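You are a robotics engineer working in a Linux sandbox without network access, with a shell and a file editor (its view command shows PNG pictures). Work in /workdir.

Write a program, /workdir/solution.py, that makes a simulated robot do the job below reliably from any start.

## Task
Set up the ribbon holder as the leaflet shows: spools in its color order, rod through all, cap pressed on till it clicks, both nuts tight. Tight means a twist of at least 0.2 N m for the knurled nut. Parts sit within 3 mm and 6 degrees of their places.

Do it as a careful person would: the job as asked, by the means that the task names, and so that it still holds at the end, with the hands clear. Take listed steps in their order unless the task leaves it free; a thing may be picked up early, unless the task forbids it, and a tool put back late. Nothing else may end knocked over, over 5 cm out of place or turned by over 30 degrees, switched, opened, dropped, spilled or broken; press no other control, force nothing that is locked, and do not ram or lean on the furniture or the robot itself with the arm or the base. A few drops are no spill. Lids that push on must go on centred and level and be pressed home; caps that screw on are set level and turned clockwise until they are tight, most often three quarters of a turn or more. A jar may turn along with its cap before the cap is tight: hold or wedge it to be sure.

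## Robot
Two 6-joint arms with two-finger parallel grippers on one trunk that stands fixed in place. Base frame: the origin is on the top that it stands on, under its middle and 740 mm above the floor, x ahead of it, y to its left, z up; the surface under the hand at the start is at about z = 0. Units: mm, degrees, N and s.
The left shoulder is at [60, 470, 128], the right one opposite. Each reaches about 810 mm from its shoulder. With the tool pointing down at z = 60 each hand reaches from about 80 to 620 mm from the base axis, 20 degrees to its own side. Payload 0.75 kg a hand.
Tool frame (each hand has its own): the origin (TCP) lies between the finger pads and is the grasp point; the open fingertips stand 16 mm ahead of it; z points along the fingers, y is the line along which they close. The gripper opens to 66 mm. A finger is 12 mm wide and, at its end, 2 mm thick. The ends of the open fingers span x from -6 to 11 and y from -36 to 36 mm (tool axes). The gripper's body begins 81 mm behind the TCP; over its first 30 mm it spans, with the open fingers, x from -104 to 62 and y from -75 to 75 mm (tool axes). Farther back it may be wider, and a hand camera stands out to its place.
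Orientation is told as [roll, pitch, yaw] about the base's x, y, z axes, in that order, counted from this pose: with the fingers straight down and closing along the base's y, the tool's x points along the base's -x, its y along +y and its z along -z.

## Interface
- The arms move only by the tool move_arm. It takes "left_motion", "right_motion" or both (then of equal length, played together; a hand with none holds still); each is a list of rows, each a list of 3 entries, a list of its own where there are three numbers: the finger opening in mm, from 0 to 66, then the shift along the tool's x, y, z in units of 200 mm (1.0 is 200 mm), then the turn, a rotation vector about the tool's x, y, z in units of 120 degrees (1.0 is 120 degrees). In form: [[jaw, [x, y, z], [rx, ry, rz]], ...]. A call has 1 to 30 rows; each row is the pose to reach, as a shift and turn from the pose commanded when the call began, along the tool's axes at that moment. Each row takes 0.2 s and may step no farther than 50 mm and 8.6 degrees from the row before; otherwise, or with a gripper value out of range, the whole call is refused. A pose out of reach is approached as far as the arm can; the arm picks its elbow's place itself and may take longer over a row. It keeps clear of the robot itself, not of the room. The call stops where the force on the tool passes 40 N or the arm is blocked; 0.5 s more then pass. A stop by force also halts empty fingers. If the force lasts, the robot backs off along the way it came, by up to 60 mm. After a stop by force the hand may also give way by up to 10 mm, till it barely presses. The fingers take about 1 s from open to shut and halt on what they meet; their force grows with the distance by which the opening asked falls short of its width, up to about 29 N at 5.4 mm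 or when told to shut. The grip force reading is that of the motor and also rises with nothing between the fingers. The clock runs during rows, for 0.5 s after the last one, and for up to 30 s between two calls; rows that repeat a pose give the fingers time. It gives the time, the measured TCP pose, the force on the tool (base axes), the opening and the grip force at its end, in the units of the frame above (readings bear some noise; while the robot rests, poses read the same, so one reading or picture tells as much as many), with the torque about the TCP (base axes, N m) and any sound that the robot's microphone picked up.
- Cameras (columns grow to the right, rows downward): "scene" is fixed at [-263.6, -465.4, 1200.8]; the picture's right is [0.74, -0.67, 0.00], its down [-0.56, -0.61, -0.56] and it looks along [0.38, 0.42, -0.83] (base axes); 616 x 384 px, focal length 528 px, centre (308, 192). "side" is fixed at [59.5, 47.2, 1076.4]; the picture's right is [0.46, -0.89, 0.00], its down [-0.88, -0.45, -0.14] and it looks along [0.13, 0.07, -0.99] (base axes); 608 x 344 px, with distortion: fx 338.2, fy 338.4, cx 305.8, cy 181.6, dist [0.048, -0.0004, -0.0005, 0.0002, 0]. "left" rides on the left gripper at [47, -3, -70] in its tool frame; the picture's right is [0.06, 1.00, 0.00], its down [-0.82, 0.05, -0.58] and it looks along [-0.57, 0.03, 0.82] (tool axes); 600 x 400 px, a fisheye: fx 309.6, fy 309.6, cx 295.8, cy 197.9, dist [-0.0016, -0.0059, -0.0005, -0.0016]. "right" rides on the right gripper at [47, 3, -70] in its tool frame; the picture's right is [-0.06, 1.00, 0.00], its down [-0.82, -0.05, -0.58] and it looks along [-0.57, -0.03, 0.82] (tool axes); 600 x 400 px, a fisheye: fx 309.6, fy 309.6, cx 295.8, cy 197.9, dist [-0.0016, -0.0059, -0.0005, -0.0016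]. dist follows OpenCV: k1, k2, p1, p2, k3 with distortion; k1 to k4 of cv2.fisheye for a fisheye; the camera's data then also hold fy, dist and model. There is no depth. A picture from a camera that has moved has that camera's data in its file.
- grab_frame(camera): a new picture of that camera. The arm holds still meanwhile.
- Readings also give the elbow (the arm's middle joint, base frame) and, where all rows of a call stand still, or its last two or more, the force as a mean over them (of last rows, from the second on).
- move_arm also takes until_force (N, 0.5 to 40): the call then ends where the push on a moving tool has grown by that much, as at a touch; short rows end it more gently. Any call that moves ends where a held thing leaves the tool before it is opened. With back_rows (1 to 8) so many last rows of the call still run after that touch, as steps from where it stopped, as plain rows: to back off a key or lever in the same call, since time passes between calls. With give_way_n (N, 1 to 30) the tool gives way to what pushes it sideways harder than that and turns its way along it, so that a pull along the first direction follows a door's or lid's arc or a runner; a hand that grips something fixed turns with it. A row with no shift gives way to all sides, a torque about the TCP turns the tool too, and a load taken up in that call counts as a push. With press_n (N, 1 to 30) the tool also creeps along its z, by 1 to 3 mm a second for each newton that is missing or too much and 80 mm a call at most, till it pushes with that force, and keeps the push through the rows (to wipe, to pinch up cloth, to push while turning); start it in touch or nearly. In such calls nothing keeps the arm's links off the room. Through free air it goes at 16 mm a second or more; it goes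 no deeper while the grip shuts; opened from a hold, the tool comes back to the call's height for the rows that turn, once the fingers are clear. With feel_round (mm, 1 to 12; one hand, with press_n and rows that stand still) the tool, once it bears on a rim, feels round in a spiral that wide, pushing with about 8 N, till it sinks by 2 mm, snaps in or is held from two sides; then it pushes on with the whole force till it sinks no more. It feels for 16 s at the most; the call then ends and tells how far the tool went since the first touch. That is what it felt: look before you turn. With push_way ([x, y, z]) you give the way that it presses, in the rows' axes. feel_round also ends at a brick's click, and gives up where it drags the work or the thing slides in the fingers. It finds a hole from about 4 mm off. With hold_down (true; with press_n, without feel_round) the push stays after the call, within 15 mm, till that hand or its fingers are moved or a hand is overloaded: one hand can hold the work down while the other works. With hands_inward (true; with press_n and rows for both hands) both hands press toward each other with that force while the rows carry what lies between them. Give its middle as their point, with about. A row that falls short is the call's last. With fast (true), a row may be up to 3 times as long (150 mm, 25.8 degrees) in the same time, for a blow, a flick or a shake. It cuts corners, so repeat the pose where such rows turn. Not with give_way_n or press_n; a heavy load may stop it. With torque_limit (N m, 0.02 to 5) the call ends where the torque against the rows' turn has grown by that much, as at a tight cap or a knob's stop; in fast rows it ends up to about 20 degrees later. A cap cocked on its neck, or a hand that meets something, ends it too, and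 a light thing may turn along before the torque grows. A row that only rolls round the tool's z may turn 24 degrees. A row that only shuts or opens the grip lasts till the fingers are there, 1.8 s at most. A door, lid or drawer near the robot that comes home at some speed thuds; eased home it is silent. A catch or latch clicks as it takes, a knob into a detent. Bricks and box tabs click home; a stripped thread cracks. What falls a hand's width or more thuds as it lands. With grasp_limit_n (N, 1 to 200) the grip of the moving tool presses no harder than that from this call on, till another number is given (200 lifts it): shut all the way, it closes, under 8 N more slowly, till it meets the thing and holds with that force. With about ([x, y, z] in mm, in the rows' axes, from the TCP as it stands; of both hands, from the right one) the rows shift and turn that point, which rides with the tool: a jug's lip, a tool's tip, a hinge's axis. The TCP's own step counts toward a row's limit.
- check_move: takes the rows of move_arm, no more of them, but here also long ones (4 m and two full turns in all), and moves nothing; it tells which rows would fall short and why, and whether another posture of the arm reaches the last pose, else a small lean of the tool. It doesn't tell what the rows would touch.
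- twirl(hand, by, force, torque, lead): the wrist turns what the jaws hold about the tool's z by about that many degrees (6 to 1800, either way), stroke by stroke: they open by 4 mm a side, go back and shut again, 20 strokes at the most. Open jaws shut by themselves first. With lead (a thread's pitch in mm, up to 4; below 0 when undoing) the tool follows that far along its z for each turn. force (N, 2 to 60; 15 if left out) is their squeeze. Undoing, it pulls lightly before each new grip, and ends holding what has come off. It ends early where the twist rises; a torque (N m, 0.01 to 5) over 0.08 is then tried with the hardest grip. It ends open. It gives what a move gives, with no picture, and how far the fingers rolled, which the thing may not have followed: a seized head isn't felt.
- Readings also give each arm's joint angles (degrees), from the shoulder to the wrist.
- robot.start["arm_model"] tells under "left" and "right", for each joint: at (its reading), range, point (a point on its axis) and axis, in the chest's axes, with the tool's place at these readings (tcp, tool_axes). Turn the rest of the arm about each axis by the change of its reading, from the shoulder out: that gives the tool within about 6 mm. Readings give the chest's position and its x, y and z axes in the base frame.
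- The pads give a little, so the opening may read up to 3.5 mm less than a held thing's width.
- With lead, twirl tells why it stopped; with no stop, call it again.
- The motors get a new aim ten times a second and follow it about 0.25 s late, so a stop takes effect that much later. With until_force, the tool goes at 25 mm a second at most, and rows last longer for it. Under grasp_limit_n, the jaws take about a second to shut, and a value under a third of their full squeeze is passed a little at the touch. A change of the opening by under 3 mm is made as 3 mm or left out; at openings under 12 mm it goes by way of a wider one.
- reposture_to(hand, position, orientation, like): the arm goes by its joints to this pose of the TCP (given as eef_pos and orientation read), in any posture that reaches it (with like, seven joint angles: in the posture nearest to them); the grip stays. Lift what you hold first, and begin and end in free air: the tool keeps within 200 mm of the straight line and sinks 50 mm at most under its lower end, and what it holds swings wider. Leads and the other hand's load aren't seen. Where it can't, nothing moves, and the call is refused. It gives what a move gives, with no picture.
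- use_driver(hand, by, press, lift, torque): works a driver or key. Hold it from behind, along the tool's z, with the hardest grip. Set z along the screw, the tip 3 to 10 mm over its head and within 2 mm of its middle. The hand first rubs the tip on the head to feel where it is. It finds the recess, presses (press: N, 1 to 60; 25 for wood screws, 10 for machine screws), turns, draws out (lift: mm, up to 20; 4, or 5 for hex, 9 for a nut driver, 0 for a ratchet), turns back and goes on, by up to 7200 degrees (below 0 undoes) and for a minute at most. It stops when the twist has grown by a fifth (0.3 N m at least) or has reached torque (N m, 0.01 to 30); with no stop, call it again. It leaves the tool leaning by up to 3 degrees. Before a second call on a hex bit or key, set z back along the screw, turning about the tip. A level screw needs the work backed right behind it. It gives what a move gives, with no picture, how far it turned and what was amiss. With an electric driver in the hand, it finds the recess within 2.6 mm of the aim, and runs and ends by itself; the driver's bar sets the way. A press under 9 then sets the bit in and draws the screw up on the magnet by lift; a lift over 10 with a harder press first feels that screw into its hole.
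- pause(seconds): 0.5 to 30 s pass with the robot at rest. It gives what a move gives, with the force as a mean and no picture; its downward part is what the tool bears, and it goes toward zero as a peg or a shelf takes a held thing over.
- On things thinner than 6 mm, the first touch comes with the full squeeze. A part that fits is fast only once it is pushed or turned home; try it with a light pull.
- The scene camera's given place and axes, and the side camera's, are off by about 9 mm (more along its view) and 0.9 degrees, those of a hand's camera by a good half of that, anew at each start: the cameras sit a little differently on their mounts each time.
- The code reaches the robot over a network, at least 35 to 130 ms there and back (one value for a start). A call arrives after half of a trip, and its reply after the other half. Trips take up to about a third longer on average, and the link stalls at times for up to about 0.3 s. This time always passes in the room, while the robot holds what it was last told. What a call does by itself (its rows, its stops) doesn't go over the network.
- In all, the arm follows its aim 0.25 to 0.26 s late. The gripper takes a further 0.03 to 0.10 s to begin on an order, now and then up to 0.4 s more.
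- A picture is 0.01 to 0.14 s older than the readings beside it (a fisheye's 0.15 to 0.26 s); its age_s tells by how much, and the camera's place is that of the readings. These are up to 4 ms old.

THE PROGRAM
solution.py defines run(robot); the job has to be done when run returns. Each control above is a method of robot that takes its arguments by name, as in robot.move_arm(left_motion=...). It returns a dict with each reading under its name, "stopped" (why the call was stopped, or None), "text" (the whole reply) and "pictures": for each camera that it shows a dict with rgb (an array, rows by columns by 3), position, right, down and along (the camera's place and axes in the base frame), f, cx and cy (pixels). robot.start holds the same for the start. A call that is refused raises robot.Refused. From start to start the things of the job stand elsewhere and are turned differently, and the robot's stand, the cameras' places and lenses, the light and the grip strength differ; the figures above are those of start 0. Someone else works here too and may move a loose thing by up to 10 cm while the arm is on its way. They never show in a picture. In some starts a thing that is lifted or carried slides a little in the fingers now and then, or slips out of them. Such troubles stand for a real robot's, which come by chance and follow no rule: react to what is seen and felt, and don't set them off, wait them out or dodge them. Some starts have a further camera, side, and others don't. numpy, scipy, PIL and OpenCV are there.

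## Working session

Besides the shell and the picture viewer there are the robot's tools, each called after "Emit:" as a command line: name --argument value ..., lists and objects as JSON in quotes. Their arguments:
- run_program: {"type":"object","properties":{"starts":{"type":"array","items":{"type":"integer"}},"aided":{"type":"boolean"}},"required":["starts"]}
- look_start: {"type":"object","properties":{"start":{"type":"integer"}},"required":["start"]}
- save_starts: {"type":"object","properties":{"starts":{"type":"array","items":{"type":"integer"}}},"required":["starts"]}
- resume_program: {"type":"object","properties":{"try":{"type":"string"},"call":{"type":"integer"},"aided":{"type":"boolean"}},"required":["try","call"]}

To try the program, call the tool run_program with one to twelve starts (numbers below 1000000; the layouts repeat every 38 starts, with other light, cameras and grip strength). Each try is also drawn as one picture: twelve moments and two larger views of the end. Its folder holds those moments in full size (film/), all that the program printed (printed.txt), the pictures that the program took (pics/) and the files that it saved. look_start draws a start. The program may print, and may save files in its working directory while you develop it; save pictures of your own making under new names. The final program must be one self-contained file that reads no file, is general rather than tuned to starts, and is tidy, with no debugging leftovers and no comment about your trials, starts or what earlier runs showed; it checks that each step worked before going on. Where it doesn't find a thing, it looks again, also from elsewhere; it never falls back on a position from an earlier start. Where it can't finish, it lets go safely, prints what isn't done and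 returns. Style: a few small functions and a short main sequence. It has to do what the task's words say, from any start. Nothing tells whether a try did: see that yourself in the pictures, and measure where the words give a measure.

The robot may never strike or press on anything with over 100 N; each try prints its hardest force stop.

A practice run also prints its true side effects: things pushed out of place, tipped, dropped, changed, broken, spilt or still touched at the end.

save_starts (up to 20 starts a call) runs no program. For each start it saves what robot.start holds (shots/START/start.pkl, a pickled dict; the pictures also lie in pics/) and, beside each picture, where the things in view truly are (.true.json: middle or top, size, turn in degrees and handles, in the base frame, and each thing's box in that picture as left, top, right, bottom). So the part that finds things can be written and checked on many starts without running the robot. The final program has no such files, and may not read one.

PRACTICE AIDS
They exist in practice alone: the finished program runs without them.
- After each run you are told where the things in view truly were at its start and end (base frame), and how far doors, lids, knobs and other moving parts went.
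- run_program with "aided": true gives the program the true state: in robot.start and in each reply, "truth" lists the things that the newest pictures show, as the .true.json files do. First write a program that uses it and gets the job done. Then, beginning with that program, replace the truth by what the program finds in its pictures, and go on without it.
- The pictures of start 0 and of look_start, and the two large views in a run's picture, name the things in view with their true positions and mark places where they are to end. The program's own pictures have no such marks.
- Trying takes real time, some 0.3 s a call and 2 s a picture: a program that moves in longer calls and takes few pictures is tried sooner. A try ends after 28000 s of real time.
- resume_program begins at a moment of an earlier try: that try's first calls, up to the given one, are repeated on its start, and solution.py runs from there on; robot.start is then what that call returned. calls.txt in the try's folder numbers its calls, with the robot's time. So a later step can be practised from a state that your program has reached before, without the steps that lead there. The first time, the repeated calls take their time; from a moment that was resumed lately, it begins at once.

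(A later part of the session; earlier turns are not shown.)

```bash
cd /workdir; cat runs/026_start0/notes.txt | grep -v CHECK.*row | cut -c1-200
```

```text
 427 pick cap
 430 approach left cost 71 [-39.1 246.1  18.8  89.1 130.7 -19.7]
 434   seen 0.37 [-0.5  1.7  1.2] [-0.  -0.  -5.9]
 436   run up 2 [-0.6  0.8 -0.5]
 438   closed 21.5 [ 0.8 -1.3  0.3 -0.  -0.3  0.2] [-2.5 -0.1  1.1]
 442 approach right cost 63 [  -0.  -112.8   46.6 -113.4  113.4   25.1]
 446   holder 0.65 238 [ 0.9 -0.3  0.7 -0.1  0.  -0.2]
 448   run up 2 [-1.   0.7  0.6]
 450   closed 20.4 [-0.4 -1.3 -0.3  0.  -0.1 -0.4] [ 3.1  2.2 -0.6]
 452   sight 0.4 31 [ 0.9 -0.   0.2  0.1  1.6  0.2]
 452   holder 0.78 100 [ 0.4 -0.1  0.4 -0.   0.   0. ]
 453   run up 1 [-0.1  1.1  0.4]
 455   back 8 [ 0.3 -0.7  0. ] [ 3.5 -3.8  1.3] [-3.   1.   0.4]
 456   back 16 [ 0.2 -0.6  0.1] [ -1.8 -18.4  -2.8] [-0.1 -1.  -1.3]
 457   back 24 [ 0.2 -0.4  0.4] [  1.3 -21.3  -1.5] [-3.1  1.9 -0.1]
 458   cap 8 [ 0.7  3.6  1.2  0.5  0.1 -0.2] [-1.  11.5  3. ] [-0.1 -1.5  1.5] right [0.1 0.4 0.8] [  2.  -19.6  -2.3]
 459   cap 12 [ 0.7  3.8  1.2  0.6  0.1 -0.3] [-1.5 13.9  1.4] [ 0.8 -0.6  1.2] right [-0.   1.   1.2] [  2.1 -20.   -3.7]
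 460   TEXT move_arm heard: snap
 460   cap 16 [-0.3  3.1  1.8  0.5  0.3 -0.2] [-3.2 18.  -2.2] [ 0.6 -1.7  1.8] right [0.2 1.2 1.3] [  3.2 -19.8  -3.7]
 461   cap 20 [-0.2  3.2  1.8  0.6  0.3 -0.2] [ 1.4 19.1 -0.4] [1.4 0.9 0.5] right [0.2 1.3 1.3] [  2.7 -18.9  -3.8]
 462   cap 24 [-0.7  2.6  1.8  0.6  0.4 -0.1] [ 2.1 22.2 -1.6] [0.7 1.4 0.6] right [0.1 1.4 1.3] [  2.8 -21.5  -2.5]
 463   cap 28 [-0.8  2.6  1.7  0.8  0.4 -0.1] [-0.1 29.3 -2.3] [2.1 0.7 1.3] right [0.1 1.4 1.4] [  2.7 -20.9  -2.5]
 464   cap 32 [-0.9  2.6  1.8  0.8  0.4 -0.2] [ 1.3 31.4 -2.3] [ 2.9 -0.6  0.7] right [0.1 1.4 1.4] [  2.2 -20.5  -3.5]
 465   cap 36 [-0.9  2.3  1.9  0.8  0.4  0. ] [ 3.  32.2 -1. ] [ 4.5  1.6 -1. ] right [0.1 1.4 1.4] [  3.1 -20.7  -4.1]
 466   cap 40 [-1.   1.6  2.   0.7  0.4 -0. ] [ 0.8 33.2 -3. ] [ 5.   0.  -1.3] right [0.2 1.4 1.4] [  2.2 -20.8  -2.6]
 467   cap 44 [-1.1  1.1  2.2  0.7  0.5  0.3] [-0.5 36.9 -4.5] [ 4.9  0.5 -1.5] right [0.2 1.4 1.4] [  2.6 -20.5  -2.8]
 468   cap 48 [-0.9 -2.5  3.7  0.   0.3  0.1] [ 1.9 35.3 -4.2] [ 5.2  0.9 -2.9] right [0.1 1.5 1.5] [  3.9 -20.7  -3.2]
 469   TEXT move_arm stopped in row 5 (left hand): the force on the tool passed its limit at 40 N (the readings are from after the stop); the commanded pose is now the measured one
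 469 STOPPED left stopped in row 5 (left hand): the force on the tool passed its limit at 40 N (the readings are from after the stop); the commanded pose is now the measured one
 469   cap 52 [-1.1 -3.2  4.1 -0.1  0.5  0.3] [-1.1  1.1 -0.7] [ 0.1 -1.2  0.2] right [0.1 2.  1.7] [-1.  -2.3 -0.4]
 478   check 0.17 20 [-1.  -0.9  0.8] [-0.3 -0.2 -0.4]
 481 CHECKPOINT {'order': ['red', 'orange', 'yellow', 'green', 'blue'], 'step': 11} real 92 clock 739.2
 481 pick guide bar
 485 approach left cost 18 [  86.5    3.2   16.5 -133.5 -120.6   -0.2]
 490   seen 0.96 [-0.7  0.2  0.3] [-0.1  0.  -0.2]
 492   run up 2 [-0.7 -2.6  0.7]
 494   closed 17.0 [ 2.2  1.8 -0.6  0.1  0.  -0.1] [ 4.4 -2.9  1.6]
 499   sight 1.0 125 [-0.2 -0.  -0.6  0.  -0.1  0.4]
 499   holder 0.48 50 [-0.1 -0.1  0.3  0.  -0.   0. ]
 501   run up 2 [-1.6 -0.1 -0.1]
 502   entering [-1.1 -0.8 13.2 -0.1 -0.1 -0.2] [ 0.3 -2.1  2.9]
 503   going 6 [-0.4 -0.6  5.8 -0.1 -0.1 -0.2] [-0.7 -1.4  2.8]
 504   down [-0.7 -0.5 -0.2 -0.1 -0.2 -0.2] [ 1.4 -2.3 13.5]
 509   check 0.99 137 [-0.7  0.1 -0.1] [-0.3 -0.1 -0.1]
 509 CHECKPOINT {'order': ['red', 'orange', 'yellow', 'green', 'blue'], 'step': 12} real 127 clock 781.0
 509 pick nut
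 510 approach left cost 7 [120.3 266.7  17.4  -3.  180.   -0. ]
 514   seen 0.59 [-0.7  0.5  0.6] [ 0.  -0.  -1.4]
 515   run up 1 [-0.4 -1.1 -0.4]
 517   closed 25.9 [-0.3  1.2 -0.8  0.   0.   0.1] [2.1 0.1 0.4]
 522   sight 0.69 54 [ 0.5 -0.  -0.6 -0.   0.5  0.2]
 522   holder 0.87 80 [-0.2  0.4  0.4  0.  -0.   0. ]
 526   run up 4 [ 0.3 -0.4  0.7]
 527   nut [-0.4 -0.5 -3.  -0.3 -0.  -0.1] [ 2.2 -3.4 10.6]
 531   back [-0.6  0.3  0.5] [ 2.5 -4.3  0.4] [ 1.8 -0.5  0. ] 25.9 16.3
 533   seen 0.73 [-0.5 -0.   5.7]
 534   stroke -159.7 [-0.6  0.2 -0.1] [-1.8  3.7 -0.3] [-1.1 -1.3  0.2] 25.9
 538   back [-0.6 -1.5  0.2] [-1.1  0.9 -0.3] [-1.5 -0.7  0.3] 26.3 16.0
 540   seen 0.72 [-0.6 -0.   4.9]
 541   stroke -159.19 [ 0.7 -0.8 -2.4] [ 2.9 -8.1  0.5] [0.8 1.4 0.5] 25.5
 545   back [-0.5 -0.7 -0.2] [-0.6  1.8  0.2] [-1.8 -0.7 -0.3] 26.3 17.2
 547   seen 0.7 [-0.6 -0.   4.1]
 548   stroke -159.4 [ 0.1 -0.2 -1.4] [ 2.8 -3.7  5.3] [2.  0.2 0.4] 26.3
 552   back [-0.7 -0.5 -1.9] [-2.   4.  -1.3] [-2.7 -0.6 -0.4] 25.5 15.5
 554   seen 0.73 [-0.6 -0.2  3.2]
 555   stroke -159.3 [ 0.2 -0.4 -3. ] [ 2.3 -4.   1.5] [1.3 0.1 0.5] 25.5
 559   back [-0.6  1.9 -3.7] [-1.1  4.3 -0.4] [-1.4 -1.6 -0.1] 25.9 16.9
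 561   seen 0.64 [-0.5  0.   2.4]
 562   stroke -159.39 [-1.2  0.8 -4.5] [-1.6  3.9 -1. ] [-1.4 -1.7  0.5] 25.9
 566   back [-0.7  0.1 -3.5] [-0.4  2.1  0.5] [-0.2 -1.5  0.6] 26.3 16.9
 568   seen 0.68 [-0.6 -0.1  1.2]
 569   stroke -159.39 [-0.4  0.2 -4.5] [ 2.8 -6.6  2.9] [ 1.4 -0.1  0.2] 26.3
 573   back [-0.5  0.1 -4.5] [-1.6  4.1  0.5] [-2.4 -0.6  0. ] 25.5 13.1
 575   seen 0.69 [-0.5 -0.1  0.4]
 576   stroke -159.83 [ 2.2 -2.3 -5. ] [  6.  -10.    1.2] [-1.3 -0.7  0.7] 25.5
 580   back [-0.6  1.3 -5.8] [-0.6  2.2  0.4] [-0.8  1.2  0. ] 26.3 16.2
 582   seen 0.64 [-0.5 -0.2  0.2]
 583   stroke -159.61 [ 1.4 -1.5 -6.5] [ 1.8 -4.5  0. ] [-3.  -1.3  0.4] 25.5
 587   back [-0.4 -2.  -3. ] [ 1.1 -2.3 -0.3] [1.6 2.6 0.2] 25.9 16.3
 589   seen 0.66 [-0.6 -0.2 -0.3]
 590   TEXT move_arm stopped in row 5 (left hand): the held thing left the tool; the commanded pose is now the measured one
 590 STOPPED left stopped in row 5 (left hand): the held thing left the tool; the commanded pose is now the measured one
 590   stroke 85.89 [-12.6  -6.1  -4.6] [ 0.9 -3.1  1.2] [ 1.7  1.1 -0.1] 24.1
 592   tight 84.98 84.89 [-1.8 -1.1  0.1]
 593   tight 84.41 83.89 [-1.3 -0.7  0.2]
 594   tight 83.11 82.89 [-0.3 -0.2  0.4]
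 595   tight 81.93 81.89 [2.4 0.6 0.1]
 596   tight 81.3 80.89 [1. 0. 0.]
 597   tight 80.33 79.89 [0.2 0.  0.2]
 598   tight 79.21 78.89 [1.1 0.3 0.1]
 599   tight 78.1 77.89 [0.5 0.  0.6]
 600   tight 76.89 76.89 [1.7 0.2 0.3]
 601   tight 76.49 75.89 [2.5 0.8 0.3]
 602   tight 75.32 74.89 [-2.5 -0.1  0.5]
 603   tight 74.28 73.89 [-0.6 -0.4 -0.1]
 608   check 0.73 79 [-0.3  0.1 -0.9] [ 0.7  3.2 -0.3]
 608 CHECKPOINT {'order': ['red', 'orange', 'yellow', 'green', 'blue'], 'step': 13} real 286 clock 946.2
 608 pick nut
 609 approach left cost 6 [-43.9 350.2  18.2   4.3 179.9   0. ]
 614   seen 0.59 [-0.6  0.4  0.5] [-0.  -0.   4.7]
 615   run up 1 [-0.  -0.2 -0.7]
 617   closed 25.2 [-0.4  1.3 -0.2 -0.2  0.1 -0.1] [ 1.3 -0.7 -1.6]
 622   sight 0.67 53 [-1.   0.1  0.2 -0.1  2.1 -0.1]
 622   holder 0.9 275 [ 0.3  0.2  0.6 -0.1  0.   0.1]
 624   run up 2 [ 0.2  0.1 -0.1]
 625   nut [-0.6 -0.2 -4.   0.2 -0.   0. ] [-0.1 -0.4 13.3]
 629   back [-0.4 -0.7  1.5] [ 3.2 -3.3  0. ] [2.3 0.4 0. ] 26.3 16.2
 631   seen 0.68 [-0.5 -0.1  5.9]
 632   stroke -159.18 [-0.1 -0.3  0.5] [ 0.2 -2.  -0.1] [0.2 0.4 0.3] 26.3
 636   back [-0.3 -0.9 -0. ] [ 0.8 -0.8  1.4] [2.2 0.8 0.1] 25.5 13.7
 638   seen 0.68 [-0.4 -0.2  5. ]
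 639   stroke -158.87 [-0.  -0.2 -0.9] [ 1.3 -1.1  0.1] [-0.1  0.2  0.4] 25.5
 643   back [-0.5 -0.6 -0.9] [ 2.5 -2.3  0.3] [1.8 1.4 0.1] 26.3 16.5
 645   seen 0.64 [-0.5 -0.2  4.1]
 646   stroke -159.29 [ 0.1  0.  -1.7] [ 0.6 -1.6 -0.1] [1.7 0.6 0.2] 26.3
 650   back [-0.5 -0.2 -1.9] [0.4 1.7 0. ] [-1.7  0.3 -0.2] 25.9 15.9
 652   seen 0.69 [-0.4 -0.2  3.4]
 653   stroke -158.79 [-0.7  0.1 -2.6] [ 2.7 -3.4  0.5] [0.4 1.2 0.8] 25.9
 657   back [-0.6  0.1 -3.2] [ 4.1 -3.4  1.7] [1.9 1.3 0. ] 25.9 16.4
 659   seen 0.68 [-0.5 -0.2  2.5]
 660   stroke -158.98 [-0.3  0.2 -3.8] [ 1.4  0.3 -0.2] [0.8 1.1 0.7] 25.5
 664   back [-0.5 -0.7 -3.3] [-1.5  1.5 -0.1] [ 0.8 -0.8  0.1] 26.3 18.5
 666   seen 0.69 [-0.6 -0.4  1.6]
 667   stroke -159.12 [-0.1 -0.1 -4.2] [-1.3  0.9  0.7] [-0.9 -0.8  0.1] 26.3
 671   back [-0.5 -0.5 -5.4] [ 2.   0.7 -0.1] [1.2 0.6 0.1] 25.5 15.7
 673   seen 0.67 [-0.5 -0.3  0.8]
 674   stroke -159.82 [ 2.5 -2.  -5. ] [ 6.  -5.1  2.4] [-1.2 -0.7  1. ] 25.5
 678   back [-0.5 -0.8 -5.5] [ 0.3  0.5 -0.2] [ 1.4 -0.3 -0.2] 26.3 16.7
 680   seen 0.69 [-0.5 -0.2  0.2]
 681   TEXT move_arm stopped in row 7 (left hand): the held thing left the tool; the commanded pose is now the measured one
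 681 STOPPED left stopped in row 7 (left hand): the held thing left the tool; the commanded pose is now the measured one
 681   stroke 55.21 [-15.1  -1.6  -5.9] [-0.5  1.6  1.8] [ 1.9  1.3 -0.2] 20.4
 683   tight 55.39 54.25 [2.9 1.6 0.8]
 684   tight 54.4 53.25 [-1.  -0.3  1.1]
 685   tight 53.5 52.25 [-1.  -0.1  0.7]
 686   tight 52.01 51.25 [0.5 0.2 0.4]
 687   tight 51.6 50.25 [-1.4 -0.7  1.2]
 688   tight 50.29 49.25 [3.  1.2 0.8]
 689   tight 49.11 48.25 [2.8 1.2 0.6]
 690   tight 48.81 47.25 [2.2 1.8 1.2]
 691   tight 47.32 46.25 [ 0.4 -0.4  0.6]
 692   tight 46.21 45.25 [0.9 0.9 0.8]
 693   tight 45.28 44.25 [1.9 1.8 1.2]
 694   tight 43.9 43.25 [1.9 0.5 0.5]
 699   check 0.74 81 [-0.3  0.1 -0.5] [1.2 2.2 0.1]
 699 CHECKPOINT {'order': ['red', 'orange', 'yellow', 'green', 'blue'], 'step': 14} real 437 clock 1097.5
```

```bash
cd /workdir && ls && wc -l src/* && cat mk.sh && cat rec.py && cat exp6.py
```

```text
ds.py
dv.py
exp10.py
exp6.py
exp7.py
exp8.py
exp9.py
mk.sh
old
pics
rec.py
runs
shots
show.py
solution.py
src
start0
t33.py
t34.py
t35.py
t36.py
t37.py
t38.py
t39.py
t40.py
t41.py
t42.py
t43.py
util.py
v
   58 src/a_geometry.py
   99 src/b_shapes.py
  117 src/c_parts.py
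  282 src/d_vision.py
  232 src/e_arm.py
   89 src/f_calib.py
  216 src/g_cell.py
  217 src/h_handle.py
  118 src/i_steps.py
 1428 total
#!/bin/bash
cd /workdir; cat src/*.py rec.py $1 > solution.py
if [ -n "$2" ]; then echo "_BLOB='$(base64 -w0 $2)'" >> solution.py; fi
python -c "import solution"
import pickle, time, traceback, base64
class Recorder:
    def __init__(s,robot): s._r=robot; s.start=robot.start; s.Refused=robot.Refused; s.n=0; s.last=robot.start; s.truth={}; _REC.append(s)
    def __getattr__(s,name):
        f=getattr(s._r,name)
        def call(**kw):
            try: r=f(**kw)
            finally: s.n+=1
            if 'clock' in r: s.last=r
            if r.get('truth'): s.truth=r['truth']
            t=r.get('text','')
            for line in t.split('\n'):
                if name!='check_move' and line.strip() and not line.startswith(('clock','left_','right_','chest','left joints allow','stops so far','right joints allow')) and name!='grab_frame': log('  TEXT',name,line[:300])
            if name=='check_move' and 'every row is in reach' not in t: log('  CHECK',t[t.find('(row'):][:120].replace('\n',' '))
            return r
        return call
_LOG=[None]; _REC=[]; _KEPT=[0]; _T0=time.time()
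def log(*a):
    if _LOG[0] is None: _LOG[0]=open('notes.txt','w',buffering=1); np.set_printoptions(suppress=True,linewidth=220,precision=1)
    print('%4d'%(_REC[0].n if _REC else 0),*[round(float(x),2) if isinstance(x,(float,np.floating)) else x for x in a],file=_LOG[0])
def keep(tag,pic,items,s=2):
    im=cv2.resize(np.clip(pic.rgb*170,0,255).astype(np.uint8),None,fx=s,fy=s,interpolation=cv2.INTER_CUBIC)
    for sh,T in items:
        P,f,n,w=match_edges(pic,sh,T,2)
        px=pic.project(apply(T,P)) if len(P) else []
        for a,b,ww in zip(px,f,w):
            ok=ww>.3 and np.linalg.norm(a-b)<1
            cv2.circle(im,tuple(np.round(((a+.5)*s-.5)*16).astype(int).tolist()),16,(255,0,255) if ok else (255,0,0) if ww>.3 else (0,0,255),-1,cv2.LINE_AA,4)
    name='k%04d_%s'%(_REC[0].n,tag)
    cv2.imwrite(name+'.jpg',im[...,::-1])
    pickle.dump(dict(data=pic.data,frame=pic.frame,rgb=np.float16(pic.rgb),clear=pic.clear>.5,frames=[T for _,T in items],truth=_REC[0].truth),open(name+'.pkl','wb'))
_KINDS={k.name:k for k in (*SPOOLS.values(),DIVIDER,ROD,CAP,BAR,NUT)}
def checkpoint(cell,**extra):
    things=cell.loose+cell.seated
    th=lambda t:(t.kind.name,t.frame,t.support and t.support[1])
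    arms=[{**{k:v for k,v in a.__dict__.items() if k not in('robot','reply','thing')},'thing':None if a.thing is None else things.index(a.thing)} for a in cell.arms]
    sup=[(k.name,f) for sh,f in cell.fixed for k in _KINDS.values() if k.rests[0][1] is sh]
    pickle.dump(dict(n=_REC[0].n,arms=arms,loose=[th(t) for t in cell.loose],seated=[th(t) for t in cell.seated],leaflet=cell.leaflet,sup=sup,extra=extra),open('ck%04d.pkl'%_REC[0].n,'wb'))
    log('CHECKPOINT',extra,'real',round(time.time()-_T0),'clock',_REC[0].last['clock'])
def restore(robot):
    D=pickle.loads(base64.b64decode(_BLOB)); robot.n=D['n']
    cell=Cell.__new__(Cell); cell.views=[]; cell.drawn=D['extra'].get('step',0)>0
    def th(name,frame,sup):
        t=Thing(_KINDS[name],frame); t.support=None if sup is None else (t.kind.rests[0][1],sup); return t
    cell.loose=[th(*t) for t in D['loose']]; cell.seated=[th(*t) for t in D['seated']]; cell.leaflet=D['leaflet']
    cell.fixed=[(HOLDER,ORIGIN),(LEAFLET,cell.leaflet)]+[(_KINDS[n].rests[0][1],f) for n,f in D['sup']]
    arms=[]
    for d in D['arms']:
        a=Arm.__new__(Arm); a.trims=np.zeros((2,6)); a.lost=False; a.__dict__.update(d); a.robot=robot; a.thing=None if d['thing'] is None else (cell.loose+cell.seated)[d['thing']]; a.reply=robot.start; arms.append(a)
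    cell.arms=cell.left,cell.right=tuple(arms)
    return cell,D['extra']
_BLOB=None
_MOVES=[]
_play=Arm.play
def _logged(s,commands,**o):
    a=s.angles.copy(); c0=s.command.copy(); _play(s,commands,**o)
    _MOVES.append(dict(n=_REC[0].n,side=s.side,a=a,c0=c0,c=np.array(commands),b=s.angles.copy(),f=s.force,t=s.torque,trims=s.trims.copy(),held=s.thing and s.thing.kind.name,tool=s.tool,stop=s.reply['stopped']))
Arm.play=_logged
def dump(): pickle.dump(_MOVES,open('moves.pkl','wb'))
def run(robot):
    robot=Recorder(robot)
    try:
        if _BLOB: cell,extra=restore(robot); order=extra['order']; first=extra['step']
        else:
            cell=Cell(robot); order=get_ready(cell); first=0; checkpoint(cell,order=order,step=0)
        steps=[(DIVIDER,pose((0,y,38)),set_in,RAIL_TOP-FLOOR) for y in (-57,-19,19,57)]
        steps+=[(SPOOLS[c],pose((0,y,38)),set_in,48) for c,y in zip(order,(76,38,0,-38,-76))]
        steps+=[(ROD,ROD_SEAT,thread_rod),(CAP,CAP_SEAT,press_cap),(BAR,BAR_SEAT,set_in,20)]+[(NUT,pose((STUD_X,y,38.5)),screw_nut) for y in (-STUD_Y,STUD_Y)]
        for i,(kind,seat,how,*a) in list(enumerate(steps))[first:]:
            thing=max([t for t in cell.loose if t.kind is kind],key=lambda t:norm(t.frame[:3,3]-cell.left.shoulder))
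            arm,goal=fetch(cell,thing,seat); how(cell,arm,goal,*a); checkpoint(cell,order=order,step=i+1)
    except Exception: log(traceback.format_exc())
    dump()
```

```bash
cd /workdir && cat src/a_geometry.py src/b_shapes.py src/c_parts.py
```

```text
from functools import lru_cache

import cv2
import numpy as np
from scipy.ndimage import gaussian_filter1d
from scipy.spatial import ConvexHull
from scipy.spatial.transform import Rotation

# ---------------------------------------------------------------- poses (4 x 4; mm and degrees)

X, Y, Z = np.eye(3)
DOWN = np.diag([-1.0, 1.0, -1.0, 1.0])


def pose(shift=(0, 0, 0), turn=(0, 0, 0)):
    """The pose with this position and rotation vector."""
    result = np.eye(4)
    result[:3, :3] = cv2.Rodrigues(np.radians(np.asarray(turn, float)))[0]
    result[:3, 3] = shift
    return result


def twist(frame):
    """Position and rotation vector of a pose, as six numbers."""
    return np.r_[frame[:3, 3], Rotation.from_matrix(frame[:3, :3]).as_rotvec(degrees=True)]


def inv(frame):
    return np.linalg.inv(frame)


def apply(frame, points):
    return np.asarray(points, float) @ frame[:3, :3].T + frame[:3, 3]


def unit(vector):
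    return vector / (np.linalg.norm(vector, axis=-1, keepdims=True) + 1e-12)


def norm(vector):
    return float(np.linalg.norm(vector))


def shifted(frame, shift):
    return pose(shift) @ frame


def heading(vector):
    return float(np.degrees(np.arctan2(vector[1], vector[0])))


def wrap(angle, period=360):
    return (angle + period / 2) % period - period / 2


def angle_between(a, b):
    return float(np.degrees(np.arccos(np.clip(unit(a) @ unit(b), -1, 1))))


# ---------------------------------------------------------------- shapes


def box(xs, ys, zs):
    return np.array([[x, y, z] for x in xs for y in ys for z in zs], float)


def circle(radius, sides=32):
    angles = np.arange(sides) * 2 * np.pi / sides
    return radius * np.c_[np.cos(angles), np.sin(angles)]


def lathe(axis, profile, at=(0, 0, 0), sides=32):
    """Corners of a convex body of revolution; profile lists (place along the axis, radius)."""
    return np.vstack([np.insert(circle(radius, sides), axis, place, axis=1) for place, radius in profile]) + at


def plate(half_width, ys, bottom, top, top_radius, bottom_radius=0.0):
    """Corners of an upright plate across y, with rounded corners."""
    arc = circle(1.0, 16)[:5]
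    outline = np.vstack([[half_width - top_radius, top - top_radius] + arc * top_radius,
                         [half_width - bottom_radius, bottom + bottom_radius] + arc * [1, -1] * bottom_radius])
    return np.array([[side * x, y, z] for x, z in outline for side in (-1, 1) for y in ys])


def hull_edges(corners):
    """Face planes of a convex body, and its edges as (start, end, one face's normal, the other's)."""
    hull = ConvexHull(corners)
    edges = []
    for face, (triangle, others) in enumerate(zip(hull.simplices, hull.neighbors)):
        for k, other in enumerate(others):
            first, second = hull.equations[[face, other], :3]
            if other > face and first @ second < 0.9999:
                edges.append([*corners[np.delete(triangle, k)], first, second])
    return np.unique(hull.equations.round(6), axis=0), np.array(edges)


def rim_edges(axis, side, centre, radius):
    """The edges round the mouth of a hole in a face that looks along side * axis."""
    ring = lathe(axis, [(0, radius)], sides=16 if radius < 8 else 32)
    after = np.roll(ring, -1, axis=0)
    normal = np.tile(np.eye(3)[axis] * side, (len(ring), 1))
    scale = radius / norm(ring[0] + after[0]) * 2
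    return np.stack([ring * scale + centre, after * scale + centre, normal, -unit(ring + after)], axis=1)


def along_edges(edges, step):
    """Points spread along edges, and the edge of each."""
    counts = np.maximum(1, np.linalg.norm(edges[:, 1] - edges[:, 0], axis=1) / step).astype(int)
    part = np.concatenate([(np.arange(n) + 0.5) / n for n in counts])[:, None]
    index = np.repeat(np.arange(len(edges)), counts)
    return edges[index, 0] + part * (edges[index, 1] - edges[index, 0]), index


class Shape:
    """A rigid thing of convex bodies, with points along its edges; those of blank bodies are not looked for."""

    def __init__(self, colour, bodies, holes=(), blank=(), step=2.0):
        self.colour = colour
        self.solids, outlines = zip(*[hull_edges(body) for body in (*bodies, *blank)])
        self.corners = np.vstack([*bodies, *blank])
        self.skin = np.vstack([self.corners, along_edges(np.vstack(outlines), 4)[0]])
        self.bounds = self.corners.min(0), self.corners.max(0)
        rims = [rim_edges(*hole) for hole in holes]
        edges = np.vstack([*outlines[:len(bodies)], *rims])
        points, index = along_edges(edges, step)
        start, end, first, second = edges[index].transpose(1, 0, 2)
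        of_hole, aside = index >= len(edges) - sum(map(len, rims)), 0.3 * unit(first - second)
        keep = of_hole | (np.minimum(self.distances(points + aside), self.distances(points - aside)) > -0.01)
        self.points, self.tangents = points[keep], unit(end - start)[keep]
        self.faces, self.of_hole = np.stack([first, second], axis=1)[keep], of_hole[keep]
        self.sharp = (self.faces[:, 0] * self.faces[:, 1]).sum(1) < 0.8

    def distances(self, points):
        """How far points are outside the shape, at least."""
        return np.min([(points @ planes[:, :3].T + planes[:, 3]).max(1) for planes in self.solids], axis=0)

    def depth(self, eye, rays):
        """How far each ray goes from the eye, in its own lengths, until it meets the shape."""
        nearest = np.full(len(rays), np.inf)
        for planes in self.solids:
            slope = rays @ planes[:, :3].T
            reach = -(planes[:, :3] @ eye + planes[:, 3]) / np.where(np.abs(slope) < 1e-9, 1e-9, slope)
            enter = np.where(slope < -1e-9, reach, 0).max(1)
            leave = np.where(slope < -1e-9, np.inf, reach).min(1)
            nearest = np.minimum(nearest, np.where(enter < leave, enter, np.inf))
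        return nearest



def gap(first, second, enough=15.0):
    """The least distance between two things, each a shape and its pose; below zero if they overlap."""
    least = enough
    for (shape, frame), (other, other_frame) in ((first, second), (second, first)):
        points = apply(inv(other_frame) @ frame, shape.skin)
        points = points[((points > other.bounds[0] - enough) & (points < other.bounds[1] + enough)).all(1)]
        least = min(least, other.distances(points).min(initial=enough))
    return least

# ---------------------------------------------------------------- the parts
# The holder's frame lies on the table under the rod's middle; y runs along the rod, the studs stand at -x.

TABLE, FLOOR, RAIL_TOP, ROD_HEIGHT, WALL_TOP = -1.3, 10.0, 24.1, 39.0, 59.0
WALL_IN, WALL_OUT, PITCH = 93.15, 101.2, 38.0
STUD_X, STUD_Y, COLLAR_TOP, STUD_TOP = -77.7, 82.2, 19.0, 39.0


def make_holder():
    bodies, blank, holes = [box((-98.3, 42.1), (-WALL_OUT, WALL_OUT), (0, FLOOR))], [], []
    for side in (-1, 1):
        bodies += [plate(42.1, (side * WALL_IN, side * WALL_OUT), FLOOR - 1, WALL_TOP, 8.4),
                   box((-87.2, -63.4), (side * 100, side * 123.2), (0, 1.5)),
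                   box((side * 35.2, side * 42.1), (-94, 94), (FLOOR - 1, RAIL_TOP))]
        bodies += [box((side * 26.25, side * 36), (bay * PITCH - 16.55, bay * PITCH + 16.55), (FLOOR - 1, RAIL_TOP))
                   for bay in range(-2, 3)]
        blank += [lathe(2, [(FLOOR, 8), (COLLAR_TOP, 8)], (STUD_X, side * STUD_Y, 0), 12),
                  lathe(2, [(FLOOR, 3.2), (STUD_TOP, 3.2)], (STUD_X, side * STUD_Y, 0), 8)]
        holes += [(1, side, (0, side * WALL_OUT, ROD_HEIGHT), 5.45), (1, -side, (0, side * WALL_IN, ROD_HEIGHT), 5.45)]
    return Shape('holder', bodies, holes, blank, step=2.5)


def finger_pair(opening, outline):
    """Two bodies; the outline lists corners of a finger's inner face as (x, z, thickness)."""
    return [np.array([[x, side * (opening / 2 + y), z] for x, z, thick in outline for y in (0, thick)])
            for side in (-1, 1)]


@lru_cache
def make_fingers(opening):
    """Both fingers in the tool's frame."""
    tips = finger_pair(opening, ((-1.3, 15.9, 1.5), (8.6, 15.9, 1.5), (22.3, -40, 17.3), (-11.4, -40, 17.3)))
    roots = finger_pair(opening - 1, ((-13, -34, 20), (23, -34, 20), (34, -50, 20), (34, -66, 20), (-20, -66, 20)))
    return Shape('dark', tips, blank=roots, step=1.0)


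def spins(axis, step):
    return [pose(turn=axis * angle) for angle in range(0, 360, step)]


def grip(centre, closing, tilt=0.0):
    """A tool pose in a part's frame: down on it, closing along a level heading, tilted about that line."""
    return pose(centre, Z * (closing - 90)) @ DOWN @ pose(turn=Y * tilt)


class Kind:
    """A kind of part.

    rests: ways to lie, each a pose over the ground with what then carries the part
    yaws, area: the headings to try, and the size of the patch of its first colour that gives it away
    symmetries: turns that leave it the same
    grips: tool poses in its frame, each with the width between the fingers and a cost
    rough: the shape as it looks from afar"""

    def __init__(self, name, shape, rests, yaws, area, symmetries, grips, rough=None):
        self.name, self.shape, self.rests, self.yaws, self.area = name, shape, rests, yaws, area
        self.symmetries, self.grips, self.rough = symmetries, grips, rough or shape


def lying(height, turn=(0, 0, 0), support=None):
    return pose(Z * height, turn), support and Shape('wood', [box(*support)])


def make_spool(colour):
    discs = [lathe(1, [(start, radius), (end, radius)], sides=40)
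             for start, end, radius in ((-14.1, -12.8, 28), (-12.8, 12.8, 27), (12.8, 14.1, 28))]
    rings = [(1, side, (0, side * 14.1, 0), radius) for side in (-1, 1) for radius in (11.4, 13.5, 25.85)]
    shape = Shape(f'{colour} white', discs, rings)
    rough = Shape(colour, discs[1:2], [(1, side, (0, side * 12.8, 0), 11.8) for side in (-1, 1)])
    rests = [lying(33, support=((-30, 30), (-28, 28), (-33, -19))), lying(28), lying(14, X * 90)]
    grips = [(grip((0, 0, 0), 0, tilt) @ pose((-3, 0, -8)), 56, abs(tilt)) for tilt in (0, -45, 45)]
    grips += [(grip((0, 0, 20), 90) @ pose(-X * 3), 28, 30)]
    return Kind(f'{colour} spool', shape, rests, range(0, 180, 12), (500, 4500),
                [a @ b for a in spins(Y, 10) for b in spins(Z, 180)], grips, rough=rough)


HOLDER = make_holder()
HAND = Shape('dark', [box((-18, 18), (-76, 76), (-95, -68)), box((18, 64), (-14, 14), (-88, -64)),
                      box((-114, -30), (-33, 33), (-132, -84)), box((-40, 40), (-40, 40), (-220, -92))], step=50)
LEAFLET = Shape('white', [np.array([[x, y, z] for x, z in ((0, 0), (193, 0), (152, 265)) for y in (-210, 210)])], step=5)
SPOOLS = {colour: make_spool(colour) for colour in ('red', 'orange', 'yellow', 'green', 'blue')}
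DIVIDER = Kind(
    'divider',
    Shape('white', [plate(34.6, (-2.1, 2.1), -28, 16, 7.5, 1)], [(1, s, (0, s * 2.1, 0), 7.2) for s in (-1, 1)], step=1.5),
    [lying(33, support=((-30, 30), (-17, 17), (-33, -17))), lying(2, X * 90)], range(0, 180, 6), (150, 9000),
    spins(Z, 180),
    [(grip((0, 0, 8), 90, tilt) @ pose((-3, 0, -6)), 4, 0) for tilt in (0, -15, 15, -30, 30)])
ROD = Kind(
    'rod',
    Shape('dark white steel', [lathe(1, [(-11.5, 9.9), (-10.5, 10.8), (11.3, 10.8)]),
                         lathe(1, [(10, 4.85), (221, 4.85), (230.3, 2.4)], sides=24)]),
    [lying(22, support=((-16, 16), (20, 195), (-22, 2))), lying(11, X * -1.6)], range(0, 360, 3), (250, 1200),
    spins(Y, 10),
    [(grip((0, 0, 0), 180, tilt) @ pose((-3, 0, -7)), 22, cost) for tilt, cost in ((-15, 35), (-25, 0), (-35, 0), (-45, 0), (-55, 0))])
CAP = Kind(
    'cap',
    Shape('dark', [lathe(1, [(-11.7, 11.3), (9.8, 11.3), (11.7, 9.8)])], [(1, -1, (0, -11.7, 0), 5.5)], step=1),
    [lying(11), lying(12, X * -90)], range(-90, 90, 15), (250, 1200),
    spins(Y, 10),
    [(grip((0, 2, 0), closing, way * tilt) @ pose((-3, 0, -8)), 22, cost)
     for closing, way, cost in ((0, -1, 0), (180, 1, 40)) for tilt in (25, 35, 50)])
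BAR = Kind(
    'guide bar',
    Shape('pink', [box((-9, 9), (-97.1, 97.1), (-5.4, 5.4))],
          [(2, side, (0, end * STUD_Y, side * 5.4), 3.55) for side in (-1, 1) for end in (-1, 1)]),
    [lying(5.5), lying(9, Y * 90)], range(0, 180, 3), (1000, 6500),
    [a @ b for a in spins(Y, 180) for b in spins(Z, 180)],
    [(grip((0, along, -2.5), 180, tilt) @ pose(-Z * (16 + abs(tilt) / 8)), 18, abs(along - 20) / 4)
     for along in (20, 0, 45, -25, -50) for tilt in (0, -15, 15, -30, 30)])
NUT = Kind(
    'nut',
    Shape('brass', [lathe(2, [(-4.3, 13.25), (4.3, 13.25)])], [(2, 1, (0, 0, 4.3), 3.1)],
          blank=[lathe(2, [(-8.7, 6), (-4, 6)], sides=8)], step=1),
    [lying(8.7)], [0], (250, 1200),
    spins(Z, 15),
    [(grip((0, 0, -5), 90, tilt) @ pose(-Z * (16 + abs(tilt) / 8)), 26.5, tilt * 5) for tilt in (0, 20, 40)])
```

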